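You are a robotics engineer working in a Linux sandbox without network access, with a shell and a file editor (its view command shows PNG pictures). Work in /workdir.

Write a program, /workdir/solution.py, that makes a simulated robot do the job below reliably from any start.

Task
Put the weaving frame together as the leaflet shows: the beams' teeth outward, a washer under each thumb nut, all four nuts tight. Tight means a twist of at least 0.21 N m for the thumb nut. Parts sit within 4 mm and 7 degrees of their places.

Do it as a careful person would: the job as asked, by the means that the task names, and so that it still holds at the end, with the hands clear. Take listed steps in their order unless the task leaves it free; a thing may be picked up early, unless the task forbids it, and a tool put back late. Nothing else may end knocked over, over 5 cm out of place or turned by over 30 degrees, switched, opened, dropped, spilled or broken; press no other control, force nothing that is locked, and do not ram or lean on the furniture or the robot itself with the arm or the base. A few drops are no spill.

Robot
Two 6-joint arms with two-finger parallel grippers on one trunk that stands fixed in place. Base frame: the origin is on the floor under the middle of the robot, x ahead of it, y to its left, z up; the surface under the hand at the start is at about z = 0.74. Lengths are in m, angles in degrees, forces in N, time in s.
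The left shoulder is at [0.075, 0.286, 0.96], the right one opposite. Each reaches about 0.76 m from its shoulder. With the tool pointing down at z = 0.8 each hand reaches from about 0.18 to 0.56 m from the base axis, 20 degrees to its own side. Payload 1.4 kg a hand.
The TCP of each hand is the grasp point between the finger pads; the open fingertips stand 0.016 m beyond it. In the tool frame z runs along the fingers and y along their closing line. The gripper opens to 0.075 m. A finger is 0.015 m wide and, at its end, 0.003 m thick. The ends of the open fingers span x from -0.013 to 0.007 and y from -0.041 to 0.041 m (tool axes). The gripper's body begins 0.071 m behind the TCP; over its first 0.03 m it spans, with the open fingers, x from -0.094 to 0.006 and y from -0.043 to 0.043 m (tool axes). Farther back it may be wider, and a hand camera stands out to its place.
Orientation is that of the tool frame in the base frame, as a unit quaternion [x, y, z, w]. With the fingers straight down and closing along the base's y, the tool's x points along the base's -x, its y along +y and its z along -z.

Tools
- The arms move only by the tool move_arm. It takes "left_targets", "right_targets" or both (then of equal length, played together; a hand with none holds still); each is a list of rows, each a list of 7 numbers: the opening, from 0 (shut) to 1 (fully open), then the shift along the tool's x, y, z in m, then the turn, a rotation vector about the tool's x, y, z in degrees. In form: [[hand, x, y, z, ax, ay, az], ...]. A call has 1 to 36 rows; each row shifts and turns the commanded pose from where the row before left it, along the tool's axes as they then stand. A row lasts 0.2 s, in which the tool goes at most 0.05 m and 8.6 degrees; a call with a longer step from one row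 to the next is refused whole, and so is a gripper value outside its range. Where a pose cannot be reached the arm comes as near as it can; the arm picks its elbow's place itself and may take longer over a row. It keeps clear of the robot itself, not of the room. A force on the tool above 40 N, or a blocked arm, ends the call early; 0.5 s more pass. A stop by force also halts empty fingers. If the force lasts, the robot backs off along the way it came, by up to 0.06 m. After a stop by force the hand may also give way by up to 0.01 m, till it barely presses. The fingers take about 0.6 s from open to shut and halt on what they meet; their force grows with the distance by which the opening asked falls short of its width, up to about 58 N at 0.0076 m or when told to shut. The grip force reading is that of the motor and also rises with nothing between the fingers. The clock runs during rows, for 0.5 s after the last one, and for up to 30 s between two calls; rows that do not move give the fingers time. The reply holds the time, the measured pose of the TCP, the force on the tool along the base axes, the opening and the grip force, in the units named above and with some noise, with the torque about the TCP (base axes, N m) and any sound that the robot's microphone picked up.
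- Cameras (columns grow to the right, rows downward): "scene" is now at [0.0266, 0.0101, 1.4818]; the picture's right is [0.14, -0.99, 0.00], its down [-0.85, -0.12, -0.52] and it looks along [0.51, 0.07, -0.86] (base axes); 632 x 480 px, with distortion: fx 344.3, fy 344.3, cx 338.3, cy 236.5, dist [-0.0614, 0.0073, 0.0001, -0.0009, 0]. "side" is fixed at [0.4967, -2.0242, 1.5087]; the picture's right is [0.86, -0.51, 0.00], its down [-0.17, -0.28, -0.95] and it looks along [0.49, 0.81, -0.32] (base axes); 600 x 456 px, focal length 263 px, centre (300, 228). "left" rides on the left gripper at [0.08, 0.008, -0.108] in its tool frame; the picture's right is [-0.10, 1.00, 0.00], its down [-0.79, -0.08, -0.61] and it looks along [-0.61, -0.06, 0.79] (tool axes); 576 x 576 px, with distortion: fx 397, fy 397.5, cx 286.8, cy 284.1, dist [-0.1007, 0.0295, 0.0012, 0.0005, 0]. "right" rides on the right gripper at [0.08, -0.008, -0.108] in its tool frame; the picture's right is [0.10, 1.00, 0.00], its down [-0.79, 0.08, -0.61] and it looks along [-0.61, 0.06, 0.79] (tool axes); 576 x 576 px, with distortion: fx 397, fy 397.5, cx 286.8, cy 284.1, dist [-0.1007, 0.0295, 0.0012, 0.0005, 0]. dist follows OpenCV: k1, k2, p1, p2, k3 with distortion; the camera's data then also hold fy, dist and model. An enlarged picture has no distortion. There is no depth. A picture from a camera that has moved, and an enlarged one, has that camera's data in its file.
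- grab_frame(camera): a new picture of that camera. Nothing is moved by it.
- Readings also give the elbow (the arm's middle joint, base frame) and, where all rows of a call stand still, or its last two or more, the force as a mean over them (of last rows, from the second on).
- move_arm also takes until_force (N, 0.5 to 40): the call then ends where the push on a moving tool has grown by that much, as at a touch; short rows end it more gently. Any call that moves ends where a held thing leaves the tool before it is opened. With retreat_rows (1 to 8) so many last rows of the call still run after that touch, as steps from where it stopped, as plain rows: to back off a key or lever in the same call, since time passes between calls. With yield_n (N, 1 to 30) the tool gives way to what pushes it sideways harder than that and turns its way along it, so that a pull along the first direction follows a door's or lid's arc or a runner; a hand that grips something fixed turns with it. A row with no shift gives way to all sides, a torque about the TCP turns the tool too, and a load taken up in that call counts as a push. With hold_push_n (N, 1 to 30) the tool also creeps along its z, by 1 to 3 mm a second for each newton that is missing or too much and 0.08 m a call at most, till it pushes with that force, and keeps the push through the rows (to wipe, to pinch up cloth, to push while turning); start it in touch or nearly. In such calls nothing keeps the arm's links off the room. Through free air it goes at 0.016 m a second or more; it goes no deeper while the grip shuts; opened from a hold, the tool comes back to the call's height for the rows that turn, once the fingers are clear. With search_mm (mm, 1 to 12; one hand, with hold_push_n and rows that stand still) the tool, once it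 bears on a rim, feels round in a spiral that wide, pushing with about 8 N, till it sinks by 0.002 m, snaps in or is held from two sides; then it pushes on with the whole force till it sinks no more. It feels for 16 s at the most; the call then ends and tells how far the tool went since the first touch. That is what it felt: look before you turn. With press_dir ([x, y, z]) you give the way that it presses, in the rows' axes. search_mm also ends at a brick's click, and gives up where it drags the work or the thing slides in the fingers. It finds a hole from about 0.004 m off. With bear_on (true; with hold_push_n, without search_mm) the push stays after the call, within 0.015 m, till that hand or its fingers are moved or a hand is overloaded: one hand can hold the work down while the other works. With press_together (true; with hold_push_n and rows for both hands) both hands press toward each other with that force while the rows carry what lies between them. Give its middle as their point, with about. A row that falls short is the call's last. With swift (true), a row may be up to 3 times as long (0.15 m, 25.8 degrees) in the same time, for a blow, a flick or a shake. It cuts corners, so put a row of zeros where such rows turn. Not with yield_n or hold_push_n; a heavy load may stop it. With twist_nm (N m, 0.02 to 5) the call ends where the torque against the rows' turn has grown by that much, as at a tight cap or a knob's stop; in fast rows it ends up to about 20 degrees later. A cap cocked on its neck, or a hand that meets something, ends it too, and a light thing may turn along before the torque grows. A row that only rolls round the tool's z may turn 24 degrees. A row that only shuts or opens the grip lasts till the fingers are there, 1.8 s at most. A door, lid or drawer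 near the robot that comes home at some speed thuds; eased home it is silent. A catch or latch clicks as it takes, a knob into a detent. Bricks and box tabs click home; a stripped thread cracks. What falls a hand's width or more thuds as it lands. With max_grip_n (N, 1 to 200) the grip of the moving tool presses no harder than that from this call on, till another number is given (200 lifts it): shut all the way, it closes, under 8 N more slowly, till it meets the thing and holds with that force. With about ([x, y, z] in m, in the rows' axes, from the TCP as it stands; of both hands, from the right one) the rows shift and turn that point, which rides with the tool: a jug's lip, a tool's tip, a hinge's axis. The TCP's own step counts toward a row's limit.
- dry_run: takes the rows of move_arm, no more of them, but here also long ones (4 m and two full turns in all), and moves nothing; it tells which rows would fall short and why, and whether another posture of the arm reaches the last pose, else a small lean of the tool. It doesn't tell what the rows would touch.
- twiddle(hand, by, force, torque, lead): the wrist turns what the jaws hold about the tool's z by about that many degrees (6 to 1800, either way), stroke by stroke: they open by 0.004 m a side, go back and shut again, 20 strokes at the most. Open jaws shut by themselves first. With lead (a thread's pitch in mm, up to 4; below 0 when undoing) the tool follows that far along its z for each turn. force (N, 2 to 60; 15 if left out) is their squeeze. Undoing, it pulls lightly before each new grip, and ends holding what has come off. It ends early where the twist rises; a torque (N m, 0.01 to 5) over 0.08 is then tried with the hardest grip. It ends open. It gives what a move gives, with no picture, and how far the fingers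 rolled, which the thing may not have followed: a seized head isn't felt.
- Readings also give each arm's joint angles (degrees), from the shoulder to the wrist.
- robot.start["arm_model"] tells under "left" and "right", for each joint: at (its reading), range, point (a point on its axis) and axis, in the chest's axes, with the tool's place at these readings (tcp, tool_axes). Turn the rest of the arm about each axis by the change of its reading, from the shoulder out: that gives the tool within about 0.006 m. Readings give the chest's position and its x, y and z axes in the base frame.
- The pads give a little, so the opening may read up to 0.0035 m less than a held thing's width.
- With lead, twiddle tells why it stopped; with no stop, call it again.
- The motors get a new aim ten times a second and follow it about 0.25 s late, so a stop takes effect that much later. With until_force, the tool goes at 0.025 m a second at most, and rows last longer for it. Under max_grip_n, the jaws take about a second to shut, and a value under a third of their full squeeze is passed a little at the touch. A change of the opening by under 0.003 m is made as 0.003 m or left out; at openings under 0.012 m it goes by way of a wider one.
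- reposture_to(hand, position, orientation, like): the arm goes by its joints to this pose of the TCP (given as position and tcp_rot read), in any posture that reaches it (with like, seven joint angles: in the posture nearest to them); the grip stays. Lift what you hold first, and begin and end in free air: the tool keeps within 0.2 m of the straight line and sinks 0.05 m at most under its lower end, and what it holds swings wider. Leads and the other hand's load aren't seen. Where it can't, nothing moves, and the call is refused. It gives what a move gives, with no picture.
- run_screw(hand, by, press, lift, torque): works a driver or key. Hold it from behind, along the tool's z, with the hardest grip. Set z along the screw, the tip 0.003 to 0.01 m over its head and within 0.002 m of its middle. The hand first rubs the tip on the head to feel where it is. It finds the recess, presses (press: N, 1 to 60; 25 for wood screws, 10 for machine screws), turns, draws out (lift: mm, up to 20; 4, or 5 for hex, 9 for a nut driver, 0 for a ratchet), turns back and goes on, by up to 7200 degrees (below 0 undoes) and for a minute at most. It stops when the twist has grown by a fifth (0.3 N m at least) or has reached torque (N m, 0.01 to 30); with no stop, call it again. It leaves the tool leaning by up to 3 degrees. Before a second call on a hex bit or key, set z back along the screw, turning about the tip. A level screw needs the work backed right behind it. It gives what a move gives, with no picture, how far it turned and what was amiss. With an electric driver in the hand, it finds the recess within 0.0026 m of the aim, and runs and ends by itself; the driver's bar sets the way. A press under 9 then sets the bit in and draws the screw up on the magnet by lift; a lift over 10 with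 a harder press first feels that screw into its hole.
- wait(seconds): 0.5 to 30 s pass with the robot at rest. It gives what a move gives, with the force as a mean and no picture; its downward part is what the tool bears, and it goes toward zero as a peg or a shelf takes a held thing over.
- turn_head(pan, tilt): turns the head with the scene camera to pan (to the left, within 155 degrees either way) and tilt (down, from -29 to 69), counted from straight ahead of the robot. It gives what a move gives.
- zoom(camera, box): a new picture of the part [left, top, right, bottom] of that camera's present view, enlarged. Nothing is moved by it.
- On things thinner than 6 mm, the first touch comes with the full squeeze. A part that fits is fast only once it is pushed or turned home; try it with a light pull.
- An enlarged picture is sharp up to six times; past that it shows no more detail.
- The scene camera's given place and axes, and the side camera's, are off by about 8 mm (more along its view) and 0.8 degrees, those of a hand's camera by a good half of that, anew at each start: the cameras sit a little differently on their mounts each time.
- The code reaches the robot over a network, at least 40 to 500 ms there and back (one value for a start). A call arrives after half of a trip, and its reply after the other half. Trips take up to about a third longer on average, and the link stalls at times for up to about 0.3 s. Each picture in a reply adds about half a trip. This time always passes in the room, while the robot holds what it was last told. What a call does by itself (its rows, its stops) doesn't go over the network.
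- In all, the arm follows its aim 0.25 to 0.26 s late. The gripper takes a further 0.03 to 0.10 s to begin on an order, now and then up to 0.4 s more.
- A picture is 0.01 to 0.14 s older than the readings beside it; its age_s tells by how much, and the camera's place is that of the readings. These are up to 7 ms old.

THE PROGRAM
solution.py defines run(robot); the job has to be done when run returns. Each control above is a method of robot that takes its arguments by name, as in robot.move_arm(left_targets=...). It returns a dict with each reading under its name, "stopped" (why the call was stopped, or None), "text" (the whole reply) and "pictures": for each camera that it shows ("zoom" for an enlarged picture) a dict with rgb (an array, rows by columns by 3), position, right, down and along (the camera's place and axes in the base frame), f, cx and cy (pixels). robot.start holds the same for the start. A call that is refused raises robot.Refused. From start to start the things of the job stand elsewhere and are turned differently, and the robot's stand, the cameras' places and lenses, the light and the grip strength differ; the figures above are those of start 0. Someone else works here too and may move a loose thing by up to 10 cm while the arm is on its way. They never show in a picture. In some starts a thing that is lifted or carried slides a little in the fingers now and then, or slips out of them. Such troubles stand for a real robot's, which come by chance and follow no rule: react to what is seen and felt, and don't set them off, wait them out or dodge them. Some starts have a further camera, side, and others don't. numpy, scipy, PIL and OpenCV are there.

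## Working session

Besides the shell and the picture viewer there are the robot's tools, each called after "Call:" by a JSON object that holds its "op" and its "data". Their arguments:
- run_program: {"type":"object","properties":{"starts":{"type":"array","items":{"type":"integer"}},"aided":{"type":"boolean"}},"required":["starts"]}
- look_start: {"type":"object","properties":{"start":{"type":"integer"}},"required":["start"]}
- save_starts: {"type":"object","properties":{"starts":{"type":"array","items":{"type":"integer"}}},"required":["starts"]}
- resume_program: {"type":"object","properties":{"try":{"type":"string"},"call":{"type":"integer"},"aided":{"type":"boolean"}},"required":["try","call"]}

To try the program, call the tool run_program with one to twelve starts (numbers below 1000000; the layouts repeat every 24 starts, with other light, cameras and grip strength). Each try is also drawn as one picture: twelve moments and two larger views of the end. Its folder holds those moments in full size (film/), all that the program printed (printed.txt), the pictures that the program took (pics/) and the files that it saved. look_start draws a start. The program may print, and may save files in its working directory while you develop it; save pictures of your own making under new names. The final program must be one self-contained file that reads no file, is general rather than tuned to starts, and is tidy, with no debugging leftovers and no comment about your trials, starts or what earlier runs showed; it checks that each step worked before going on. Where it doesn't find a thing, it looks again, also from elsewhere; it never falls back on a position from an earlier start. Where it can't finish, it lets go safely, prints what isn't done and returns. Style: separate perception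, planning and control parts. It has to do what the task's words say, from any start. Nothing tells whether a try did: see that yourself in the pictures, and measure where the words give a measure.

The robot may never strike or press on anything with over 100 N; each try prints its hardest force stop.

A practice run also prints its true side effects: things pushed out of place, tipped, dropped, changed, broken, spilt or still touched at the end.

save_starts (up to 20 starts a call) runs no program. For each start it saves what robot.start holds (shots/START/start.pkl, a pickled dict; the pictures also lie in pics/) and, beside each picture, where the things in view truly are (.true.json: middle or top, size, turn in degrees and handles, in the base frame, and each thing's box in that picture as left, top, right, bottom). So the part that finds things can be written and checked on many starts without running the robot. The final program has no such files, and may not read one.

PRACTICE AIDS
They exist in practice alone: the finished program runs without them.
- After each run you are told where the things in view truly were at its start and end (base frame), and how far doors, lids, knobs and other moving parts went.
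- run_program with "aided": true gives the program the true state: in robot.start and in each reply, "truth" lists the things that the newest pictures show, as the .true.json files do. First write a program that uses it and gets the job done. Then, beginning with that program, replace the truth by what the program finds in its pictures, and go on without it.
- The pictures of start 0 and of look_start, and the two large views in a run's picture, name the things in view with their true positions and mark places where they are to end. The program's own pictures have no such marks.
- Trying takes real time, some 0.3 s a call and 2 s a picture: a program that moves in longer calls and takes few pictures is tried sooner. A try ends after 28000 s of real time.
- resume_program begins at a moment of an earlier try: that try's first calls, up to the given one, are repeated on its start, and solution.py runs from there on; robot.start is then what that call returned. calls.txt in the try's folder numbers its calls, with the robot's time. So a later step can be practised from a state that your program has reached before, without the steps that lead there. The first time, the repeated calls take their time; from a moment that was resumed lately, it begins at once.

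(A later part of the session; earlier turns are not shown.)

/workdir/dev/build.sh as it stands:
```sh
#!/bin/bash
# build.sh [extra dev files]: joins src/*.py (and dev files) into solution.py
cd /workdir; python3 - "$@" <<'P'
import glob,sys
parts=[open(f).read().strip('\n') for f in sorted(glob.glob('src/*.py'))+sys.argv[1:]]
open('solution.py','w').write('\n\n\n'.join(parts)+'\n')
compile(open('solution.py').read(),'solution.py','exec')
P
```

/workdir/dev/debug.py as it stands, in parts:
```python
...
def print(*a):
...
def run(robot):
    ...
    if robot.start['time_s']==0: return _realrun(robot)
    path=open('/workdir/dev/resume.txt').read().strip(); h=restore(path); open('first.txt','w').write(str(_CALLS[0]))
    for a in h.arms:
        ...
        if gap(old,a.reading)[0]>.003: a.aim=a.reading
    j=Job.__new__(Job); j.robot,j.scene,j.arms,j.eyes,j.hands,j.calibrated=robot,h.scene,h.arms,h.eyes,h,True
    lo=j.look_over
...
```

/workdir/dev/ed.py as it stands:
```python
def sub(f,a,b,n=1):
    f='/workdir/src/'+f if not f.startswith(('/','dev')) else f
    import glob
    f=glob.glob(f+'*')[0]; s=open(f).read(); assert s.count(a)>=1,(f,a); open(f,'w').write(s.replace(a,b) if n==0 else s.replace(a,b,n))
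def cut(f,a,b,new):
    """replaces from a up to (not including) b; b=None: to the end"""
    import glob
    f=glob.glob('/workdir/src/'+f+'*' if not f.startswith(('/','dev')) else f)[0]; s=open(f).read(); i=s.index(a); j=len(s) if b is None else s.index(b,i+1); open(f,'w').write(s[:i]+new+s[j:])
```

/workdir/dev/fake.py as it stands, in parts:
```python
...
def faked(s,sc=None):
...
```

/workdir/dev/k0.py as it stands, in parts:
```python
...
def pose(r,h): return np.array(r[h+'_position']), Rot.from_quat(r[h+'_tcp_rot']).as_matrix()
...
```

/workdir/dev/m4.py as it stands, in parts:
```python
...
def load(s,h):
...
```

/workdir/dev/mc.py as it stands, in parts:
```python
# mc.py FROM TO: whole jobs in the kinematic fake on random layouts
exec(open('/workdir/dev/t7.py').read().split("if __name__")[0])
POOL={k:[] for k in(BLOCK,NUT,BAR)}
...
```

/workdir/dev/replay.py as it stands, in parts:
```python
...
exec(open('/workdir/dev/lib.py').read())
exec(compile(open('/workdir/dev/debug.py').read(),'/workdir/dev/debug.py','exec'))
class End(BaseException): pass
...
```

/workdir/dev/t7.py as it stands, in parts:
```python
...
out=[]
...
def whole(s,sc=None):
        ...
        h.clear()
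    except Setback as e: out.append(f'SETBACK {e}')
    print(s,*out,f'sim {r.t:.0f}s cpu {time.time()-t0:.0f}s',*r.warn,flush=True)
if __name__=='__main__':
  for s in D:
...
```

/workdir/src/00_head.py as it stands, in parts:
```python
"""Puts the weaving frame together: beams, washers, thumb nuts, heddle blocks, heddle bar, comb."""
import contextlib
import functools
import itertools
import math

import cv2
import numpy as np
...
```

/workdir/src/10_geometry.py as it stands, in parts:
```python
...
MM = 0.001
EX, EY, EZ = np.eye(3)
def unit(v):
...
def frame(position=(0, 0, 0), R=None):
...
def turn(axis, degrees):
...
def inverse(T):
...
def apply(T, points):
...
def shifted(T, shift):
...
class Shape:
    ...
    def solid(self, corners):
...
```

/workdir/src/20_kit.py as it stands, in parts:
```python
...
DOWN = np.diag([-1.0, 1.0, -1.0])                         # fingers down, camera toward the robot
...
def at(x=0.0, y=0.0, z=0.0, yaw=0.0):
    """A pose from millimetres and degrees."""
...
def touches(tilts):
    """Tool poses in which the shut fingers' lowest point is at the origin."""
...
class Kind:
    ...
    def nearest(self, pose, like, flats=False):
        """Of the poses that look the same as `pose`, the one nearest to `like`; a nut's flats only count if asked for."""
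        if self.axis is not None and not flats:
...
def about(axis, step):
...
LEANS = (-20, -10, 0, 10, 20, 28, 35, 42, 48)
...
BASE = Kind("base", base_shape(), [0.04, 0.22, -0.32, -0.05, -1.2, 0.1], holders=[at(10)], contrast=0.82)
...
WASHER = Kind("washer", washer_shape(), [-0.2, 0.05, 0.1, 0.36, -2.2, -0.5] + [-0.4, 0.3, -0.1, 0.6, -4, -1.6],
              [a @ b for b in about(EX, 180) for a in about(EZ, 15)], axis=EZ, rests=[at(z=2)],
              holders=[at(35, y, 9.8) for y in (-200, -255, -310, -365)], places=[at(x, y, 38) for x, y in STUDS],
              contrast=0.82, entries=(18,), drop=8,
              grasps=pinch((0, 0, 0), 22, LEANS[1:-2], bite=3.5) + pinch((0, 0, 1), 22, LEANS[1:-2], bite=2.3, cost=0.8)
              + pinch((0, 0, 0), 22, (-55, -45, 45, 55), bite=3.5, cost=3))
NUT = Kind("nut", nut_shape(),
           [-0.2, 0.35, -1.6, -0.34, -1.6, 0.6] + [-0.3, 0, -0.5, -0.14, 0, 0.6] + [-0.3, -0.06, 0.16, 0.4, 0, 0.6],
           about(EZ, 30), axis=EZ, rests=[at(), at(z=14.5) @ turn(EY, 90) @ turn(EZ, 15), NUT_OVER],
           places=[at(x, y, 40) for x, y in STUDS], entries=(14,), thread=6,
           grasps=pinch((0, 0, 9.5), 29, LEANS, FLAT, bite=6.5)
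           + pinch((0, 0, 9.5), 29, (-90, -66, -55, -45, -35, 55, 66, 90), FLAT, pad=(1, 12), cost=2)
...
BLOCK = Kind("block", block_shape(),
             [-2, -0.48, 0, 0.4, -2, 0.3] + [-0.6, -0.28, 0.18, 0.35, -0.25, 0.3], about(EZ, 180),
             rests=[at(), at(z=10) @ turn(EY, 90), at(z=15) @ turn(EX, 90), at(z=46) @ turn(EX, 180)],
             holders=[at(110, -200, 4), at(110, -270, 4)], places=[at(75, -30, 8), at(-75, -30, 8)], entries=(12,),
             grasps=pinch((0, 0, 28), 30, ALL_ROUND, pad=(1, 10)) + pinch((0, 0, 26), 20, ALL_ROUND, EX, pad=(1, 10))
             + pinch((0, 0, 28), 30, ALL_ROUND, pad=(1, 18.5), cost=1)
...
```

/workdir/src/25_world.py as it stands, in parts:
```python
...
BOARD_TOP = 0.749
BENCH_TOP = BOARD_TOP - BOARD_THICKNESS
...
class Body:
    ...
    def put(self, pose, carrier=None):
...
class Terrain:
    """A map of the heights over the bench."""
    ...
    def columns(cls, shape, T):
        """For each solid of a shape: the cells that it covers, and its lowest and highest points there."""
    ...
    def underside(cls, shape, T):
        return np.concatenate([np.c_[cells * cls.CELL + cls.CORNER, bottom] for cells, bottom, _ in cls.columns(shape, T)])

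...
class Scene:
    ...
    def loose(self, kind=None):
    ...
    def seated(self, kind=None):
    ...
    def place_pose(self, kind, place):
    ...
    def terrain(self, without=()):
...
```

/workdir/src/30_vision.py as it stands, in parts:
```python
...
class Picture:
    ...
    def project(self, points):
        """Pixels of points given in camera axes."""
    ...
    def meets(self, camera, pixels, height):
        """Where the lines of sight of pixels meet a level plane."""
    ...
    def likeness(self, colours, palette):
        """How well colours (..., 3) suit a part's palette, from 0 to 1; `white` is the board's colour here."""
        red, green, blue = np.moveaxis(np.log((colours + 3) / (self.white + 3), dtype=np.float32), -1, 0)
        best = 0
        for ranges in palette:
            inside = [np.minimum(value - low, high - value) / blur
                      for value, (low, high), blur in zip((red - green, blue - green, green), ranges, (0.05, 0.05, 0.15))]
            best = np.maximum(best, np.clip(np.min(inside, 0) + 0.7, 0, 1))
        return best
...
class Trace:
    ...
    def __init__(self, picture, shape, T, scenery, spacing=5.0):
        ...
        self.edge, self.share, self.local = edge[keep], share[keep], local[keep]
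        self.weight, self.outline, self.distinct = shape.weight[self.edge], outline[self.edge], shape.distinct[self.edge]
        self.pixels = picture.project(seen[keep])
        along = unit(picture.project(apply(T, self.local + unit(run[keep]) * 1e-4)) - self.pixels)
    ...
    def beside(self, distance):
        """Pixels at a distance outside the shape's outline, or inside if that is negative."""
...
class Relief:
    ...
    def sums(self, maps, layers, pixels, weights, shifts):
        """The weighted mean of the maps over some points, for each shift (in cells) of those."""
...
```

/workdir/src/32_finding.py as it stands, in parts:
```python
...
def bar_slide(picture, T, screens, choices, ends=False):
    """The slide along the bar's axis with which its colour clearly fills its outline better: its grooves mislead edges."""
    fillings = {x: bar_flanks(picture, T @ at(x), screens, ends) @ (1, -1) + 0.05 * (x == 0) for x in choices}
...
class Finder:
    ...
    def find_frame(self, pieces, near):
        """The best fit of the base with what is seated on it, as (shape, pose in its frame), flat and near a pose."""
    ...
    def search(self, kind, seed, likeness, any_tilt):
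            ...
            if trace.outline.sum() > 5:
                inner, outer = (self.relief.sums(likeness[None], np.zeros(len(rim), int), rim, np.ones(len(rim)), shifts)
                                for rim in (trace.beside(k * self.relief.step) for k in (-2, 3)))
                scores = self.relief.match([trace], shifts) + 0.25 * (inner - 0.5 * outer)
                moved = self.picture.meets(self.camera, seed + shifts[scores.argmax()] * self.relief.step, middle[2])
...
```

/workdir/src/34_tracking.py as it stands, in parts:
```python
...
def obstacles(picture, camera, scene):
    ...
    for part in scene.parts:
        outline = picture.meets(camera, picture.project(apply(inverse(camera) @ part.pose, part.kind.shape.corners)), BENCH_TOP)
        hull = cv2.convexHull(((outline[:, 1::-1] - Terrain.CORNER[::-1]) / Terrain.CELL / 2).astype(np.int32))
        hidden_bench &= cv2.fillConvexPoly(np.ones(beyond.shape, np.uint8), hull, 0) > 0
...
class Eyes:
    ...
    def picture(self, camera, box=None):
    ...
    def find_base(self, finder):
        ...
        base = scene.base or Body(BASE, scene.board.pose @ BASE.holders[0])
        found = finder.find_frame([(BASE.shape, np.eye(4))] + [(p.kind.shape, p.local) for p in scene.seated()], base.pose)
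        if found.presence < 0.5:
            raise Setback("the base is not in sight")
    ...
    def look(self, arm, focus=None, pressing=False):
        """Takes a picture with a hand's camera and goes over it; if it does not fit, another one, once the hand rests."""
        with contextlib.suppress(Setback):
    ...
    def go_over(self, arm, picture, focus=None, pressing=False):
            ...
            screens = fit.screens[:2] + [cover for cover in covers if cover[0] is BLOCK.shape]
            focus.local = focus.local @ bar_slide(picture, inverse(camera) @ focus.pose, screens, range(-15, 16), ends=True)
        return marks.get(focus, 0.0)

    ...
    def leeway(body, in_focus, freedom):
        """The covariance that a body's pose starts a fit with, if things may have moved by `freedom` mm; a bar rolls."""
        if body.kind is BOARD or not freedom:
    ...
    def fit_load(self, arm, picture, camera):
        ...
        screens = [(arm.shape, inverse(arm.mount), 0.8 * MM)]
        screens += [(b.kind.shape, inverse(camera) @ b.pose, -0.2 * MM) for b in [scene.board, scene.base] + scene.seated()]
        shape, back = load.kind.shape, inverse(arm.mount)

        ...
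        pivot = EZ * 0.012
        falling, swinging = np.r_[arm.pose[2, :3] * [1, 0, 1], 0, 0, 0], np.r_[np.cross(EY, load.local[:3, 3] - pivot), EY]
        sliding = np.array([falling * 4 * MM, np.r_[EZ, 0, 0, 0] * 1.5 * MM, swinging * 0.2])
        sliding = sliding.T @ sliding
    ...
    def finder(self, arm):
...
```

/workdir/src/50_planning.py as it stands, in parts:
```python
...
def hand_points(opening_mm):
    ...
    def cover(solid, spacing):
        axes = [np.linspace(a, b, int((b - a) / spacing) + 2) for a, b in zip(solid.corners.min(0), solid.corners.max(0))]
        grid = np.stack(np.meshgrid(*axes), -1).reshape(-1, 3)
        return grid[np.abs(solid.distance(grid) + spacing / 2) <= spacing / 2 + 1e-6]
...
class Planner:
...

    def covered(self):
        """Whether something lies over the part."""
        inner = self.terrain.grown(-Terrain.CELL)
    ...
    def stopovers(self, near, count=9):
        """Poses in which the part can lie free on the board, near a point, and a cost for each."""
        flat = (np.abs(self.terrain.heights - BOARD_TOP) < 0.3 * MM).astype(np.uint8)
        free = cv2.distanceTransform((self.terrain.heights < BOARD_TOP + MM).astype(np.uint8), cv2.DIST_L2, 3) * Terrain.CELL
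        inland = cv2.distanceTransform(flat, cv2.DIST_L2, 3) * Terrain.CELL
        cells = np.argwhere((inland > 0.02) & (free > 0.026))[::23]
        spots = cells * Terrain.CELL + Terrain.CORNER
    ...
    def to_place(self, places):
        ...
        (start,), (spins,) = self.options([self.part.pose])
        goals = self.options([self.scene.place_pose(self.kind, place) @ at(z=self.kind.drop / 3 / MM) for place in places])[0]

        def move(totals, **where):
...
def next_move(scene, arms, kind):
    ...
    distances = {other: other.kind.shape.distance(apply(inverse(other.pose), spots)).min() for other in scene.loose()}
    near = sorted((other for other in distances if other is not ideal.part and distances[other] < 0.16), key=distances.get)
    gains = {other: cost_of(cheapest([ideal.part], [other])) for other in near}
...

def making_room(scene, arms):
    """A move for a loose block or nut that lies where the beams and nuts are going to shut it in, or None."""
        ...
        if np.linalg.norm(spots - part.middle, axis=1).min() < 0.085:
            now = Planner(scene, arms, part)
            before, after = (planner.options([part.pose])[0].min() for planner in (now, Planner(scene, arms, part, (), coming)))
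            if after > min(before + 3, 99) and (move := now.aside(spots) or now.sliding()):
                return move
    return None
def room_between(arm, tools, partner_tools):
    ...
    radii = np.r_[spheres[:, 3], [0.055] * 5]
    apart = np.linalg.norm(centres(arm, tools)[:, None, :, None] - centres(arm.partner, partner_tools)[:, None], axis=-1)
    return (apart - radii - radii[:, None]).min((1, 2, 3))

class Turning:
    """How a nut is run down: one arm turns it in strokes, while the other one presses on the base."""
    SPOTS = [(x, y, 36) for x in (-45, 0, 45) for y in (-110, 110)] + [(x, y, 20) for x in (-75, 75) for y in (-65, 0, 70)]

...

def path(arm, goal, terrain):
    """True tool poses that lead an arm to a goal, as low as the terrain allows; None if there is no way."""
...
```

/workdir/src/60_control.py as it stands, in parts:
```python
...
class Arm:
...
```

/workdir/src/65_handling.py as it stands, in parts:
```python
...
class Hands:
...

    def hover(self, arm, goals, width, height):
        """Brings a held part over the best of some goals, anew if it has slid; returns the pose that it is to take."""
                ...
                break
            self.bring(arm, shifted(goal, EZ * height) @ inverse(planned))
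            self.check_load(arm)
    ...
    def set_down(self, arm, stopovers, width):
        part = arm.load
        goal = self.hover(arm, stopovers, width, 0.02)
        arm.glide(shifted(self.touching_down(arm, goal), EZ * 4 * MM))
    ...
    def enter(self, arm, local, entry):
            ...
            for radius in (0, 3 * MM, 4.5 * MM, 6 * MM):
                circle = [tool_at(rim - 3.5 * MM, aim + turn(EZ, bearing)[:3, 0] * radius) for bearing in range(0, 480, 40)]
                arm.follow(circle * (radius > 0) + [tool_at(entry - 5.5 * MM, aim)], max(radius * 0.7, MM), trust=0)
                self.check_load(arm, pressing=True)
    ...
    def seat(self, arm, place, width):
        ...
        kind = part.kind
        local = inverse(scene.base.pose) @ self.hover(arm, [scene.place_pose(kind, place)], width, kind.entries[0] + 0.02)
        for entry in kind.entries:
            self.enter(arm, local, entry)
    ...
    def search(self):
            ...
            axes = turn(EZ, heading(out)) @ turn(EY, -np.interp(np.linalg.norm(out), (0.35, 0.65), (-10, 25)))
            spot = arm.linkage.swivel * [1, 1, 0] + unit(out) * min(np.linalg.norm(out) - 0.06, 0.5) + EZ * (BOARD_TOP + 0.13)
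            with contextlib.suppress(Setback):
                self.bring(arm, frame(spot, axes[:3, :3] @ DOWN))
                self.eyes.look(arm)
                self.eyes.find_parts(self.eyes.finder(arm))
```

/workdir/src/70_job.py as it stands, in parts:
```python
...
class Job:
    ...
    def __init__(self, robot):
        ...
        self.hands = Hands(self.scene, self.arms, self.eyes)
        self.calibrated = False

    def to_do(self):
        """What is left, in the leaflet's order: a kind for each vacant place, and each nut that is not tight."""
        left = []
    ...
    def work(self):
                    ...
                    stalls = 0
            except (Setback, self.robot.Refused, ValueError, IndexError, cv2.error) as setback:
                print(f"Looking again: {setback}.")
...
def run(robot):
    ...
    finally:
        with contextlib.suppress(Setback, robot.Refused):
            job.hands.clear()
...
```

```bash
cd /workdir; cp -r src /tmp/src_before_tidy; cat > /tmp/e.py <<'E'
import sys; sys.path.insert(0,'/workdir/dev')
from ed import *
cut('00','"""Puts','import contextlib','''"""Puts the weaving frame together: beams, washers, thumb nuts, heddle blocks, heddle bar, comb.

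Perception fits the edges of the kit's shapes to the pictures. That gives the parts' poses, and where the hands
truly are. Planning chooses arms, grasps, stopovers and paths on a height map. Control carries the moves out and
checks each by eye or by feel. After a setback the job goes on from a fresh look over the bench.
"""
''')
sub('20',"""Of the poses that look the same as `pose`, the one nearest to `like`; a nut's flats only count if asked for.""",
 """Of the poses that look the same as `pose`, the one nearest to `like`; a nut's flats count if asked for.""")
sub('25',"""        return np.concatenate([np.c_[cells * cls.CELL + cls.CORNER, bottom] for cells, bottom, _ in cls.columns(shape, T)])""",
"""        return np.concatenate([np.c_[cells * cls.CELL + cls.CORNER, low] for cells, low, _ in cls.columns(shape, T)])""")
sub('30',"""        best = 0
        for ranges in palette:
            inside = [np.minimum(value - low, high - value) / blur
                      for value, (low, high), blur in zip((red - green, blue - green, green), ranges, (0.05, 0.05, 0.15))]
""","""        values, best = (red - green, blue - green, green), 0
        for ranges in palette:
            inside = [np.minimum(value - low, high - value) / blur
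                      for value, (low, high), blur in zip(values, ranges, (0.05, 0.05, 0.15))]
""")
sub('30',"""        self.weight, self.outline, self.distinct = shape.weight[self.edge], outline[self.edge], shape.distinct[self.edge]
""","""        self.weight, self.distinct = shape.weight[self.edge], shape.distinct[self.edge]
        self.outline = outline[self.edge]
""")
sub('32',"The slide along the bar's axis with which its colour clearly fills its outline better: its grooves mislead edges.",
 "The slide along its axis with which the bar's colour fills its outline clearly better: grooves mislead edges.")
sub('32',"""                inner, outer = (self.relief.sums(likeness[None], np.zeros(len(rim), int), rim, np.ones(len(rim)), shifts)
                                for rim in (trace.beside(k * self.relief.step) for k in (-2, 3)))
""","""                layers, weights = np.zeros(trace.outline.sum(), int), np.ones(trace.outline.sum())
                inner, outer = (self.relief.sums(likeness[None], layers, rim, weights, shifts)
                                for rim in (trace.beside(k * self.relief.step) for k in (-2, 3)))
""")
sub('34',"""        outline = picture.meets(camera, picture.project(apply(inverse(camera) @ part.pose, part.kind.shape.corners)), BENCH_TOP)
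""","""        corners = picture.project(apply(inverse(camera) @ part.pose, part.kind.shape.corners))
        outline = picture.meets(camera, corners, BENCH_TOP)
""")
sub('34',"""        found = finder.find_frame([(BASE.shape, np.eye(4))] + [(p.kind.shape, p.local) for p in scene.seated()], base.pose)
""","""        pieces = [(BASE.shape, np.eye(4))] + [(part.kind.shape, part.local) for part in scene.seated()]
        found = finder.find_frame(pieces, base.pose)
""")
sub('34',"Takes a picture with a hand's camera and goes over it; if it does not fit, another one, once the hand rests.",
 "Goes over a new picture of a hand's camera; if that does not fit, over another, once the hand rests.")
sub('34',"""            focus.local = focus.local @ bar_slide(picture, inverse(camera) @ focus.pose, screens, range(-15, 16), ends=True)
""","""            slide = bar_slide(picture, inverse(camera) @ focus.pose, screens, range(-15, 16), ends=True)
            focus.local = focus.local @ slide
""")
sub('34',"The covariance that a body's pose starts a fit with, if things may have moved by `freedom` mm; a bar rolls.",
 "The covariance that a body starts a fit with, if things may have moved by `freedom` mm; a bar rolls.")
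sub('34',"""        screens += [(b.kind.shape, inverse(camera) @ b.pose, -0.2 * MM) for b in [scene.board, scene.base] + scene.seated()]
""","""        screens += [(body.kind.shape, inverse(camera) @ body.pose, -0.2 * MM)
                    for body in [scene.board, scene.base] + scene.seated()]
""")
sub('34',"""        falling, swinging = np.r_[arm.pose[2, :3] * [1, 0, 1], 0, 0, 0], np.r_[np.cross(EY, load.local[:3, 3] - pivot), EY]
""","""        falling = np.r_[arm.pose[2, :3] * [1, 0, 1], 0, 0, 0]
        swinging = np.r_[np.cross(EY, load.local[:3, 3] - pivot), EY]
""")
sub('50',"""        axes = [np.linspace(a, b, int((b - a) / spacing) + 2) for a, b in zip(solid.corners.min(0), solid.corners.max(0))]
""","""        spans = zip(solid.corners.min(0), solid.corners.max(0))
        axes = [np.linspace(a, b, int((b - a) / spacing) + 2) for a, b in spans]
""")
sub('50',"""        flat = (np.abs(self.terrain.heights - BOARD_TOP) < 0.3 * MM).astype(np.uint8)
        free = cv2.distanceTransform((self.terrain.heights < BOARD_TOP + MM).astype(np.uint8), cv2.DIST_L2, 3) * Terrain.CELL
        inland = cv2.distanceTransform(flat, cv2.DIST_L2, 3) * Terrain.CELL
""","""        heights = self.terrain.heights - BOARD_TOP
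        free, inland = (cv2.distanceTransform(region.astype(np.uint8), cv2.DIST_L2, 3) * Terrain.CELL
                        for region in (heights < MM, np.abs(heights) < 0.3 * MM))
""")
sub('50',"""        goals = self.options([self.scene.place_pose(self.kind, place) @ at(z=self.kind.drop / 3 / MM) for place in places])[0]
""","""        raised = at(z=self.kind.drop / 3 / MM)
        goals = self.options([self.scene.place_pose(self.kind, place) @ raised for place in places])[0]
""")
cut('50',"""    near = sorted((other for other in distances""","""def making_room""",'''    near = [other for other in sorted(distances, key=distances.get) if distances[other] < 0.16]
    gains = {other: cost_of(cheapest([ideal.part], [other])) for other in near if other is not ideal.part}
    for other in sorted(gains, key=lambda other: round(min(gains[other], 99))):
        worthwhile = best is None or gains[other] + Planner.REGRASP < best.cost
        if worthwhile and (move := Planner(scene, arms, other).aside(spots)):
            return move
    return best


def fetching(scene, arms, parts):
    """A slide that brings one of some parts, which no hand can take where it lies, toward where it can."""
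    for part in parts:
        planner = Planner(scene, arms, part)
        if planner.taking() == np.inf and (slide := planner.sliding()):
            return slide
    return None


''')
sub('50',"""            now = Planner(scene, arms, part)
            before, after = (planner.options([part.pose])[0].min() for planner in (now, Planner(scene, arms, part, (), coming)))
            if after > min(before + 3, 99) and (move := now.aside(spots) or now.sliding()):
""","""            now, later = Planner(scene, arms, part), Planner(scene, arms, part, adding=coming)
            if later.taking() > min(now.taking() + 3, 99) and (move := now.aside(spots) or now.sliding()):
""")
sub('50','''    def covered(self):
''','''    def taking(self):
        """The cost of the best grasp of the part where it lies."""
        return self.options([self.part.pose])[0].min()

    def covered(self):
''')
sub('50',"""    apart = np.linalg.norm(centres(arm, tools)[:, None, :, None] - centres(arm.partner, partner_tools)[:, None], axis=-1)
""","""    own, others = centres(arm, tools), centres(arm.partner, partner_tools)
    apart = np.linalg.norm(own[:, None, :, None] - others[:, None], axis=-1)
""")
cut('50','''    SPOTS = [(x, y, 36)''','''def path(''','''    SPOTS = ([(x, y, 36) for x in (-45, 0, 45) for y in (-110, 110)]       # to press on: the beams
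             + [(x, y, 20) for x in (-75, 75) for y in (-65, 0, 70)])      # and the base's rails
    SPANS = {120: 0, 90: 0.5, 60: 1.5, 30: 5}   # degrees of a stroke, and the cost of its slowness

    def __init__(self, scene, arms, nut):
        planner, stud = Planner(scene, arms, nut), scene.place_pose(NUT, nut.place)
        headings = np.array(about(EZ, 15))
        grasps = headings @ NUT.grasps[:len(LEANS), None]
        holds = np.concatenate([at(*spot) @ spin @ touches((0, 15, 30, 42))
                                for spot in self.SPOTS for spin in headings[::2]])
        levers = np.linalg.norm(holds[:, :2, 3] - NUT.places[nut.place][:2, 3], axis=1)
        self.cost = np.inf
        for arm in arms:
            tools, presses = stud @ grasps, scene.base.pose @ at(z=3) @ holds
            costs = planner.costs(arm, tools.reshape(-1, 4, 4), NUT.widths[0]).reshape(tools.shape[:2])
            holding = planner.costs(arm.partner, presses, 0.0) + (0.15 / levers) ** 2
            usable = np.flatnonzero(np.isfinite(holding) & (levers > 0.07))
            for cost, span, lean, covered in self.strokes(costs)[:12 if len(usable) else 0]:
                room = room_between(arm.partner, presses[usable], tools[lean, covered])
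                totals = cost + holding[usable] + np.where(room > 0.02, np.maximum(0.07 - room, 0) / 0.015, np.inf)
                if totals.min() < self.cost:
                    self.cost, self.arm, self.span = totals.min(), arm, span
                    self.grasp, self.hold = grasps[lean, covered[0]], holds[usable[totals.argmin()]]

    def strokes(self, costs):
        """From the costs of grasps (lean, heading): all strokes as (cost, span, lean, headings), cheapest first."""
        count, strokes = costs.shape[1], []
        for span, slowness in self.SPANS.items():
            covered = (np.arange(count)[:, None] - np.arange(span * count // 360 + 1)) % count
            worst = costs[:, covered].max(2) + slowness
            strokes += [(worst[lean, i], span, lean, covered[i]) for lean, i in np.argwhere(np.isfinite(worst))]
        return sorted(strokes, key=lambda stroke: stroke[0])


''')
sub('65',"""                circle = [tool_at(rim - 3.5 * MM, aim + turn(EZ, bearing)[:3, 0] * radius) for bearing in range(0, 480, 40)]
""","""                circle = [tool_at(rim - 3.5 * MM, aim + turn(EZ, angle)[:3, 0] * radius) for angle in range(0, 480, 40)]
""")
sub('65',"""        local = inverse(scene.base.pose) @ self.hover(arm, [scene.place_pose(kind, place)], width, kind.entries[0] + 0.02)
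""","""        local = inverse(scene.base.pose) @ self.hover(arm, [scene.place_pose(kind, place)], width, kind.entries[0])
""")
sub('65',"goal = self.hover(arm, stopovers, width, 0.02)","goal = self.hover(arm, stopovers, width)")
sub('65',"def hover(self, arm, goals, width, height):","def hover(self, arm, goals, width, entry=0.0):")
sub('65',"shifted(goal, EZ * height) @ inverse(planned))","shifted(goal, EZ * (entry + 0.02)) @ inverse(planned))")
sub('65',"""            spot = arm.linkage.swivel * [1, 1, 0] + unit(out) * min(np.linalg.norm(out) - 0.06, 0.5) + EZ * (BOARD_TOP + 0.13)
            with contextlib.suppress(Setback):
                self.bring(arm, frame(spot, axes[:3, :3] @ DOWN))
""","""            spot = arm.linkage.swivel + unit(out) * min(np.linalg.norm(out) - 0.06, 0.5)
            with contextlib.suppress(Setback):
                self.bring(arm, frame(np.r_[spot[:2], BOARD_TOP + 0.13], axes[:3, :3] @ DOWN))
""")
sub('70',"""        self.calibrated = False

    def to_do""","""        self.calibrated = False
        self.troubles = (Setback, robot.Refused, ValueError, IndexError, cv2.error)

    def to_do""")
sub('70',"except (Setback, self.robot.Refused, ValueError, IndexError, cv2.error) as setback:","except self.troubles as setback:")
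sub('70',"contextlib.suppress(Setback, robot.Refused)","contextlib.suppress(*job.troubles)")
sub('dev/debug.py',"j.calibrated=robot,h.scene,h.arms,h.eyes,h,True","j.calibrated=robot,h.scene,h.arms,h.eyes,h,True; j.troubles=(Setback,robot.Refused,ValueError,IndexError)")
E
dev/all7 > /tmp/before7; python3 /tmp/e.py; awk 'length>120{print FILENAME":"FNR": "length}' src/*.py; dev/build.sh dev/debug.py; dev/all7 > /tmp/after7; diff <(sed 's/cpu.*//' /tmp/before7) <(sed 's/cpu.*//' /tmp/after7); cut -c1-200 /tmp/after7
```

```text
0 beL10>s(16) beL20>s(10) waR0>s(12) waL28>0(4) blR31>s(4) waR35>2(5) nuR35>1(4) Tl90 Tl120 Tr120 Tr60 blR45>0(7) blR24>1(1) baL28>0(2) coR48>0(9) sim 1062s cpu 15s
1 beL10>s(9) waL35>1(6) waR20>s(11) nuR0>s(6) Tl90 Tr30 Tl120 Tr90 blL35>0(3) blR43SLIDE[-9  0] blR20SLIDE[-2 -1] blR42>1(13) baL20>0(1) coR28>s(11) coL0>0(0) sim 1079s cpu 15s
3 beL0>s(11) waL35>0(6) waR35>1(7) waR20>s(11) nuL42>1(4) Tl90 Tl120 Tr60 Tr120 blR12>s(10) blL35>0(3) blR28SLIDE[-6 -2] blR45>s(12) blL0>1(0) baL20>0(1) coR28>s(11) coL0>0(0) sim 1083s cpu 15s
4 beL0>s(14) beR0>s(8) waR0>s(10) Tl90 Tr120 Tl120 Tr90 blR35>0(5) blR41>s(10) blL0>1(0) baL10>0(1) coR42>0(7) sim 1012s cpu 15s
6 beL0>s(10) waL35>0(6) waR35>1(7) waR20>s(11) nuR29>1(4) nuR48>2(7) Tl90 Tr60 Tl120 Tr120 blL35>0(4) blR35>1(3) baL20>0(1) coR28>s(11) coL0>0(0) sim 987s cpu 13s
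7 beL10>s(19) beL10>s(12) waL35>0(6) waR35>1(7) waR20>s(11) nuL42>1(4) nuR48>2(7) Tl90 Tl120 Tr120 Tr60 blR45>s(26) blR35>0(10) coR28>s(6) blR37>s(20) blR35>1(6) baL23>0(1) coL45>0(6) sim 1041s cpu 17
8 beL10>s(8) blR4>s(4) Tl120 Tr60 Tr120 Tl120 blL0>0(0) blR35>1(7) baL1>0(0) coR0>s(6) coL0>0(0) sim 994s cpu 17s
10 beL42>0(6) beL0>s(8) waR0>s(12) waL28>0(4) nuL42>0(5) Tr60 Tl120 Tr120 Tl90 blR45>0(5) blR24>1(1) baL28>0(3) coR42>0(6) sim 992s cpu 12s
26 beL10>s(7) waR35>0(5) Tl120 Tr120 Tr120 Tl120 blR24>0(1) blR0>1(0) baL10>0(0) coR24>0(1) sim 882s cpu 11s
29 beL0>s(8) waR0>s(9) Tl120 Tl120 Tr120 Tr60 blL35>0(3) blR35>1(3) baL0>0(0) coR20>s(9) coL0>0(0) sim 1028s cpu 13s
33 beL28>0(9) beL0>s(9) waR0>s(12) waL28>0(4) waR35>2(5) nuR35>1(4) nuR42>2(4) Tl90 Tr60 Tl120 Tr120 blL35>0(6) blR24>1(1) baL20>0(2) coR48>0(9) sim 987s cpu 14s
35 beL35>0(4) beL0>s(8) waR0>s(10) Tr120 Tl90 Tr90 Tl120 blR35>0(3) blR24>1(1) baL20>0(1) coR28>0(5) sim 964s cpu 13s
```

```bash
cd /workdir; export OMP_NUM_THREADS=1 OPENBLAS_NUM_THREADS=1; cat > dev/t13.py <<'E'
# washers and nuts on edge, at some spots and headings
exec(open('/workdir/dev/t7.py').read().split("if __name__")[0])
for s in (1,8):
  for kind,rest in ((WASHER,at(z=11)@turn(EX,90)),(NUT,NUT.rests[1]),(NUT,NUT.rests[2])):
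    for yaw in (0,45,90):
        h,r=faked(s); sc=h.scene; j=Job(r); j.scene,j.arms,j.eyes,j.hands=sc,h.arms,h.eyes,h; out.clear()
        parts=sc.loose(kind); p=parts[0]
        for q in parts[1:]+sc.loose(BLOCK)+(sc.loose(NUT) if kind is WASHER else []): sc.parts.remove(q)
        p.put(sc.board.pose@at(-70,-230,0,yaw)@rest); p.level=kind is NUT
        try: h.clear(); j.fill(kind)
        except Setback as e: out.append(f'SETBACK {e}')
        print(s,kind.name,yaw,*out)
E
python3 dev/t13.py; python3 dev/t9.py 2>&1 | tail -14 | cut -c1-160
```

```text
1 washer 0 waR35>1(13)
1 washer 45 waR35>1(11)
1 washer 90 waR10SLIDE[ -4 -12] waR0SLIDE[ 0 -2] waR0SLIDE[ 0 -2] waR0SLIDE[ 0 -2] waR0SLIDE[ 0 -2] waR0SLIDE[ 0 -2] waR0SLIDE[ 0 -2] waR0SLIDE[ 0 -2] waR0SLIDE[ 0 -2] waR0SLIDE[ 0 -2] waR0SLIDE[ 0 -2] waR0SLIDE[ 0 -2] SETBACK no washer gets to its place
1 nut 0 nuR0>s(18) nuR42>1(6)
1 nut 45 nuR0>s(18) nuR42>1(6)
1 nut 90 nuL45>0(14)
1 nut 0 nuR50>s(22) nuR35>1(9)
1 nut 45 nuR50>s(22) nuR35>1(9)
1 nut 90 nuR50>s(22) nuR35>1(9)
8 washer 0 waR35>1(17)
8 washer 45 waR35>1(11)
8 washer 90 waR0SLIDE[ -6 -10] waR35>1(12)
8 nut 0 nuR0>s(20) nuL45>1(9)
8 nut 45 nuL45>1(9)
8 nut 90 nuL45>1(12)
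8 nut 0 nuR50>s(22) nuL45>1(9)
8 nut 45 nuR50>s(22) nuL45>1(9)
8 nut 90 nuR50>s(22) nuL45>1(9)
0 14 14 base 0.0 6s
1 14 14 base 0.0 5s
3 14 14 base 0.0 5s
4 14 14 base 0.0 4s
6 14 14 base 0.0 4s
7 14 14 base 0.0 4s
8 14 14 base 0.0 7s
10 14 14 base 0.0 4s
26 14 14 base 0.0 4s
29 14 14 base 0.0 4s
33 14 14 base 0.0 4s
35 14 14 base 0.0 4s
```

```bash
cd /workdir; dev/build.sh dev/debug.py; df -h /workdir | tail -1; du -sh runs | tail -1
```

```text
/dev/vda        252G   12G   71G  14% /
9.5G	runs
```

Call:
{"op": "run_program", "data": {"starts": [73,75,74,77,78,79,81,83]}}

```text
start 73: the program ran to its end; ended at 1529 s after 757 calls; force stops 0; side effects: none; picture: runs/035_start73/film.png
truly, at the start (base frame, m): toothed warp beam middle [0.51, 0.37, 0.767], turned -90.0 degrees; heddle block middle [0.649, -0.269, 0.753], turned 146.0 degrees; toothed warp beam middle [0.51, 0.44, 0.767], turned -90.0 degrees; heddle block middle [0.392, -0.155, 0.772], turned -151.0 degrees; grooved heddle bar middle [0.472, 0.586, 0.76], turned 82.0 degrees; weaving comb middle [0.62, -0.19, 0.789], turned -90.0 degrees; thick washer middle [0.545, -0.03, 0.759], turned -90.0 degrees; thick washer middle [0.545, -0.085, 0.759], turned -90.0 degrees; thick washer middle [0.545, -0.14, 0.759], turned -90.0 degrees; thick washer middle [0.545, -0.195, 0.759], turned -90.0 degrees; thumb nut middle [0.436, -0.028, 0.756], turned 9.0 degrees; thumb nut middle [0.489, -0.088, 0.756], turned -177.0 degrees; thumb nut middle [0.484, -0.214, 0.756], turned -50.0 degrees; thumb nut middle [0.375, -0.235, 0.756], turned 74.0 degrees; frame base middle [0.52, 0.17, 0.776], turned -90.0 degrees; weaving frame board middle [0.51, 0.17, 0.754], turned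 -90.0 degrees
truly, at the end (base frame, m): toothed warp beam middle [0.531, 0.056, 0.777], turned -88.0 degrees; heddle block middle [0.453, 0.139, 0.78], turned -88.0 degrees; toothed warp beam middle [0.523, 0.286, 0.777], turned 92.0 degrees; heddle block middle [0.602, 0.143, 0.78], turned -88.0 degrees; grooved heddle bar middle [0.528, 0.141, 0.794], turned 92.0 degrees; weaving comb middle [0.526, 0.211, 0.791], turned -89.0 degrees; thumb nut middle [0.599, 0.283, 0.796], turned -38.0 degrees; thumb nut middle [0.605, 0.063, 0.796], turned -161.0 degrees; thumb nut middle [0.455, 0.059, 0.796], turned -98.0 degrees; thumb nut middle [0.449, 0.279, 0.796], turned 173.0 degrees
Looking again: the block has not come along.
The weaving frame is put together.

start 75: the program ran to its end; ended at 1423 s after 787 calls; force stops 0; side effects: none; picture: runs/035_start75/film.png
truly, at the start (base frame, m): toothed warp beam middle [0.51, 0.32, 0.767], turned -90.0 degrees; heddle block middle [0.571, -0.324, 0.75], turned 126.0 degrees; toothed warp beam middle [0.51, 0.39, 0.767], turned -90.0 degrees; heddle block middle [0.538, -0.288, 0.772], turned -70.0 degrees; grooved heddle bar middle [0.453, 0.516, 0.76], turned -163.0 degrees; weaving comb middle [0.62, -0.24, 0.789], turned -90.0 degrees; thick washer middle [0.545, -0.08, 0.759], turned -90.0 degrees; thick washer middle [0.545, -0.135, 0.759], turned -90.0 degrees; thick washer middle [0.545, -0.19, 0.759], turned -90.0 degrees; thick washer middle [0.545, -0.245, 0.759], turned -90.0 degrees; thumb nut middle [0.393, -0.059, 0.756], turned -111.0 degrees; thumb nut middle [0.456, -0.044, 0.756], turned -88.0 degrees; thumb nut middle [0.402, -0.177, 0.756], turned 66.0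 degrees; thumb nut middle [0.479, -0.226, 0.756], turned 79.0 degrees; frame base middle [0.52, 0.12, 0.776], turned -90.0 degrees; weaving frame board middle [0.51, 0.12, 0.754], turned -90.0 degrees
truly, at the end (base frame, m): toothed warp beam middle [0.525, 0.006, 0.777], turned -90.0 degrees; heddle block middle [0.45, 0.091, 0.78], turned -90.0 degrees; toothed warp beam middle [0.525, 0.236, 0.777], turned 90.0 degrees; heddle block middle [0.599, 0.091, 0.78], turned -90.0 degrees; grooved heddle bar middle [0.524, 0.09, 0.794], turned 90.0 degrees; weaving comb middle [0.525, 0.161, 0.791], turned 90.0 degrees; thumb nut middle [0.599, 0.231, 0.796], turned -17.0 degrees; thumb nut middle [0.599, 0.011, 0.796], turned -133.0 degrees; thumb nut middle [0.449, 0.011, 0.796], turned 177.0 degrees; thumb nut middle [0.449, 0.231, 0.796], turned 111.0 degrees
Looking again: the washer is not in the fingers as it was.
The weaving frame is put together.

start 74: the program ran to its end; ended at 1152 s after 633 calls; force stops 0; side effects: none; picture: runs/035_start74/film.png
truly, at the start (base frame, m): toothed warp beam middle [0.41, 0.22, 0.767], turned -90.0 degrees; heddle block middle [0.509, -0.391, 0.772], turned -5.0 degrees; toothed warp beam middle [0.41, 0.29, 0.767], turned -90.0 degrees; heddle block middle [0.428, -0.384, 0.772], turned -87.0 degrees; grooved heddle bar middle [0.384, 0.42, 0.76], turned -95.0 degrees; weaving comb middle [0.52, -0.34, 0.789], turned -90.0 degrees; thick washer middle [0.445, -0.18, 0.759], turned -90.0 degrees; thick washer middle [0.445, -0.235, 0.759], turned -90.0 degrees; thick washer middle [0.445, -0.29, 0.759], turned -90.0 degrees; thick washer middle [0.445, -0.345, 0.759], turned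 -90.0 degrees; thumb nut middle [0.375, -0.189, 0.756], turned -169.0 degrees; thumb nut middle [0.406, -0.142, 0.756], turned 0.0 degrees; thumb nut middle [0.284, -0.29, 0.756], turned -98.0 degrees; thumb nut middle [0.303, -0.368, 0.756], turned 2.0 degrees; frame base middle [0.42, 0.02, 0.776], turned -90.0 degrees; weaving frame board middle [0.41, 0.02, 0.754], turned -90.0 degrees
truly, at the end (base frame, m): toothed warp beam middle [0.418, -0.095, 0.777], turned -90.0 degrees; heddle block middle [0.343, -0.009, 0.78], turned 90.0 degrees; toothed warp beam middle [0.419, 0.135, 0.777], turned 90.0 degrees; heddle block middle [0.493, -0.01, 0.78], turned -90.0 degrees; grooved heddle bar middle [0.417, -0.009, 0.794], turned -90.0 degrees; weaving comb middle [0.419, 0.06, 0.791], turned -90.0 degrees; thick washer middle [0.343, -0.09, 0.787], turned 103.0 degrees; thick washer middle [0.493, -0.091, 0.787], turned -76.0 degrees; thick washer middle [0.495, 0.13, 0.787], turned 45.0 degrees; thumb nut middle [0.495, 0.13, 0.796], turned 110.0 degrees; thumb nut middle [0.345, 0.131, 0.796], turned -8.0 degrees; thumb nut middle [0.343, -0.089, 0.796], turned -98.0 degrees; thumb nut middle [0.493, -0.09, 0.796], turned -60.0 degrees
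The weaving frame is put together.

start 77: the program ran to its end; ended at 1574 s after 698 calls; force stops 0; side effects: none; picture: runs/035_start77/film.png
truly, at the start (base frame, m): toothed warp beam middle [0.46, 0.37, 0.767], turned -90.0 degrees; heddle block middle [0.564, 0.009, 0.772], turned 174.0 degrees; toothed warp beam middle [0.46, 0.44, 0.767], turned -90.0 degrees; heddle block middle [0.392, -0.208, 0.772], turned 7.0 degrees; grooved heddle bar middle [0.391, 0.583, 0.76], turned -34.0 degrees; weaving comb middle [0.57, -0.19, 0.789], turned -90.0 degrees; thick washer middle [0.495, -0.03, 0.759], turned -90.0 degrees; thick washer middle [0.495, -0.085, 0.759], turned -90.0 degrees; thick washer middle [0.495, -0.14, 0.759], turned -90.0 degrees; thick washer middle [0.495, -0.195, 0.759], turned -90.0 degrees; thumb nut middle [0.333, 0.009, 0.756], turned 157.0 degrees; thumb nut middle [0.367, -0.05, 0.756], turned -13.0 degrees; thumb nut middle [0.448, -0.149, 0.756], turned -169.0 degrees; thumb nut middle [0.346, -0.119, 0.756], turned -160.0 degrees; frame base middle [0.47, 0.17, 0.776], turned -90.0 degrees; weaving frame board middle [0.46, 0.17, 0.754], turned -90.0 degrees
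truly, at the end (base frame, m): toothed warp beam middle [0.476, 0.059, 0.777], turned -89.0 degrees; heddle block middle [0.549, 0.146, 0.78], turned 91.0 degrees; toothed warp beam middle [0.472, 0.289, 0.777], turned 91.0 degrees; heddle block middle [0.4, 0.143, 0.78], turned 91.0 degrees; grooved heddle bar middle [0.475, 0.144, 0.794], turned -89.0 degrees; weaving comb middle [0.474, 0.214, 0.791], turned -89.0 degrees; thick washer middle [0.401, 0.063, 0.787], turned 105.0 degrees; thumb nut middle [0.398, 0.283, 0.796], turned -60.0 degrees; thumb nut middle [0.548, 0.285, 0.796], turned -169.0 degrees; thumb nut middle [0.401, 0.063, 0.796], turned -17.0 degrees; thumb nut middle [0.551, 0.065, 0.796], turned -66.0 degrees
Looking again: a nut has stuck above its washer.
The weaving frame is put together.

start 78: the program ran to its end; ended at 1337 s after 710 calls; force stops 0; side effects: none; picture: runs/035_start78/film.png
truly, at the start (base frame, m): toothed warp beam middle [0.51, 0.32, 0.767], turned -90.0 degrees; heddle block middle [0.481, -0.115, 0.772], turned 70.0 degrees; toothed warp beam middle [0.51, 0.39, 0.767], turned -90.0 degrees; heddle block middle [0.62, -0.15, 0.776], turned -90.0 degrees; grooved heddle bar middle [0.515, 0.528, 0.76], turned 91.0 degrees; weaving comb middle [0.62, -0.24, 0.789], turned -90.0 degrees; thick washer middle [0.545, -0.08, 0.759], turned -90.0 degrees; thick washer middle [0.545, -0.135, 0.759], turned -90.0 degrees; thick washer middle [0.545, -0.19, 0.759], turned -90.0 degrees; thick washer middle [0.545, -0.245, 0.759], turned -90.0 degrees; thumb nut middle [0.423, -0.045, 0.756], turned 60.0 degrees; thumb nut middle [0.538, -0.309, 0.749], turned -170.0 degrees; thumb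 nut middle [0.374, -0.253, 0.756], turned 97.0 degrees; thumb nut middle [0.495, -0.23, 0.756], turned -62.0 degrees; frame base middle [0.52, 0.12, 0.776], turned -90.0 degrees; weaving frame board middle [0.51, 0.12, 0.754], turned -90.0 degrees
truly, at the end (base frame, m): toothed warp beam middle [0.526, 0.008, 0.777], turned -89.0 degrees; heddle block middle [0.599, 0.094, 0.78], turned 91.0 degrees; toothed warp beam middle [0.521, 0.237, 0.777], turned 91.0 degrees; heddle block middle [0.449, 0.091, 0.78], turned -89.0 degrees; grooved heddle bar middle [0.523, 0.093, 0.794], turned 91.0 degrees; weaving comb middle [0.522, 0.163, 0.791], turned 91.0 degrees; thick washer middle [0.447, 0.231, 0.787], turned 15.0 degrees; thumb nut middle [0.596, 0.234, 0.796], turned 17.0 degrees; thumb nut middle [0.6, 0.014, 0.796], turned -57.0 degrees; thumb nut middle [0.45, 0.011, 0.796], turned -112.0 degrees; thumb nut middle [0.446, 0.231, 0.796], turned -72.0 degrees
The weaving frame is put together.

start 79: the program ran to its end; ended at 1342 s after 824 calls; force stops 0; side effects: none; picture: runs/035_start79/film.png
truly, at the start (base frame, m): toothed warp beam middle [0.51, 0.32, 0.767], turned -90.0 degrees; heddle block middle [0.639, -0.025, 0.759], turned -33.0 degrees; toothed warp beam middle [0.51, 0.39, 0.767], turned -90.0 degrees; heddle block middle [0.683, -0.284, 0.753], turned 70.0 degrees; grooved heddle bar middle [0.465, 0.507, 0.76], turned 59.0 degrees; weaving comb middle [0.62, -0.24, 0.789], turned -90.0 degrees; thick washer middle [0.545, -0.08, 0.759], turned -90.0 degrees; thick washer middle [0.545, -0.135, 0.759], turned -90.0 degrees; thick washer middle [0.545, -0.19, 0.759], turned -90.0 degrees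; thick washer middle [0.545, -0.245, 0.759], turned -90.0 degrees; thumb nut middle [0.523, -0.295, 0.756], turned 25.0 degrees; thumb nut middle [0.395, -0.096, 0.756], turned -38.0 degrees; thumb nut middle [0.372, -0.203, 0.756], turned 115.0 degrees; thumb nut middle [0.401, -0.266, 0.756], turned 79.0 degrees; frame base middle [0.52, 0.12, 0.776], turned -90.0 degrees; weaving frame board middle [0.51, 0.12, 0.754], turned -90.0 degrees
truly, at the end (base frame, m): toothed warp beam middle [0.518, 0.004, 0.777], turned -91.0 degrees; heddle block middle [0.593, 0.087, 0.78], turned -92.0 degrees; toothed warp beam middle [0.519, 0.233, 0.777], turned 89.0 degrees; heddle block middle [0.443, 0.089, 0.78], turned 89.0 degrees; grooved heddle bar middle [0.516, 0.088, 0.794], turned 90.0 degrees; weaving comb middle [0.519, 0.158, 0.791], turned -91.0 degrees; thick washer middle [0.445, 0.229, 0.787], turned 84.0 degrees; thumb nut middle [0.445, 0.229, 0.796], turned 14.0 degrees; thumb nut middle [0.595, 0.227, 0.796], turned -77.0 degrees; thumb nut middle [0.592, 0.007, 0.796], turned 179.0 degrees; thumb nut middle [0.442, 0.009, 0.796], turned 170.0 degrees
The weaving frame is put together.

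start 81: the program ran to its end; ended at 1309 s after 700 calls; force stops 0; side effects: none; picture: runs/035_start81/film.png
truly, at the start (base frame, m): toothed warp beam middle [0.51, 0.27, 0.767], turned -90.0 degrees; heddle block middle [0.494, -0.088, 0.772], turned 7.0 degrees; toothed warp beam middle [0.51, 0.34, 0.767], turned -90.0 degrees; heddle block middle [0.417, -0.254, 0.772], turned 9.0 degrees; grooved heddle bar middle [0.458, 0.48, 0.76], turned 2.0 degrees; weaving comb middle [0.62, -0.29, 0.789], turned -90.0 degrees; thick washer middle [0.545, -0.13, 0.759], turned -90.0 degrees; thick washer middle [0.545, -0.185, 0.759], turned -90.0 degrees; thick washer middle [0.545, -0.24, 0.759], turned -90.0 degrees; thick washer middle [0.545, -0.295, 0.759], turned -90.0 degrees; thumb nut middle [0.461, -0.146, 0.756], turned 79.0 degrees; thumb nut middle [0.513, -0.343, 0.756], turned -29.0 degrees; thumb nut middle [0.401, -0.194, 0.756], turned 34.0 degrees; thumb nut middle [0.382, -0.337, 0.756], turned -156.0 degrees; frame base middle [0.52, 0.07, 0.776], turned -90.0 degrees; weaving frame board middle [0.51, 0.07, 0.754], turned -90.0 degrees
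truly, at the end (base frame, m): toothed warp beam middle [0.526, -0.045, 0.777], turned -90.0 degrees; heddle block middle [0.601, 0.039, 0.78], turned 90.0 degrees; toothed warp beam middle [0.525, 0.184, 0.777], turned 91.0 degrees; heddle block middle [0.45, 0.039, 0.78], turned 91.0 degrees; grooved heddle bar middle [0.525, 0.039, 0.794], turned -90.0 degrees; weaving comb middle [0.525, 0.11, 0.791], turned -90.0 degrees; thick washer middle [0.601, -0.04, 0.787], turned -129.0 degrees; thick washer middle [0.6, 0.18, 0.787], turned 126.0 degrees; thick washer middle [0.451, -0.04, 0.787], turned -59.0 degrees; thumb nut middle [0.6, 0.18, 0.796], turned 103.0 degrees; thumb nut middle [0.601, -0.04, 0.796], turned -82.0 degrees; thumb nut middle [0.451, -0.041, 0.796], turned -53.0 degrees; thumb nut middle [0.45, 0.179, 0.796], turned -32.0 degrees
Looking again: the fingers did not close on the washer as they should.
The weaving frame is put together.

start 83: the program ran to its end; ended at 1295 s after 664 calls; force stops 0; side effects: none; picture: runs/035_start83/film.png
truly, at the start (base frame, m): toothed warp beam middle [0.46, 0.22, 0.767], turned -90.0 degrees; heddle block middle [0.57, -0.18, 0.776], turned -90.0 degrees; toothed warp beam middle [0.46, 0.29, 0.767], turned -90.0 degrees; heddle block middle [0.433, -0.284, 0.772], turned 15.0 degrees; grooved heddle bar middle [0.479, 0.4, 0.76], turned -64.0 degrees; weaving comb middle [0.57, -0.34, 0.789], turned -90.0 degrees; thick washer middle [0.495, -0.18, 0.759], turned -90.0 degrees; thick washer middle [0.495, -0.235, 0.759], turned -90.0 degrees; thick washer middle [0.495, -0.29, 0.759], turned -90.0 degrees; thick washer middle [0.495, -0.345, 0.759], turned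 -90.0 degrees; thumb nut middle [0.316, -0.217, 0.756], turned -46.0 degrees; thumb nut middle [0.423, -0.203, 0.756], turned 42.0 degrees; thumb nut middle [0.348, -0.317, 0.756], turned -98.0 degrees; thumb nut middle [0.448, -0.348, 0.756], turned -121.0 degrees; frame base middle [0.47, 0.02, 0.776], turned -90.0 degrees; weaving frame board middle [0.46, 0.02, 0.754], turned -90.0 degrees
truly, at the end (base frame, m): toothed warp beam middle [0.465, -0.093, 0.777], turned -92.0 degrees; heddle block middle [0.393, -0.006, 0.78], turned -92.0 degrees; toothed warp beam middle [0.473, 0.137, 0.777], turned 88.0 degrees; heddle block middle [0.543, -0.01, 0.78], turned 88.0 degrees; grooved heddle bar middle [0.468, -0.008, 0.794], turned -92.0 degrees; weaving comb middle [0.47, 0.062, 0.791], turned -92.0 degrees; thick washer middle [0.54, -0.09, 0.787], turned 12.0 degrees; thick washer middle [0.391, -0.086, 0.787], turned 136.0 degrees; thick washer middle [0.547, 0.129, 0.787], turned -154.0 degrees; thick washer middle [0.397, 0.134, 0.787], turned -1.0 degrees; thumb nut middle [0.547, 0.13, 0.796], turned -73.0 degrees; thumb nut middle [0.541, -0.09, 0.796], turned 109.0 degrees; thumb nut middle [0.397, 0.134, 0.796], turned 48.0 degrees; thumb nut middle [0.391, -0.086, 0.796], turned 102.0 degrees
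The weaving frame is put together.
```

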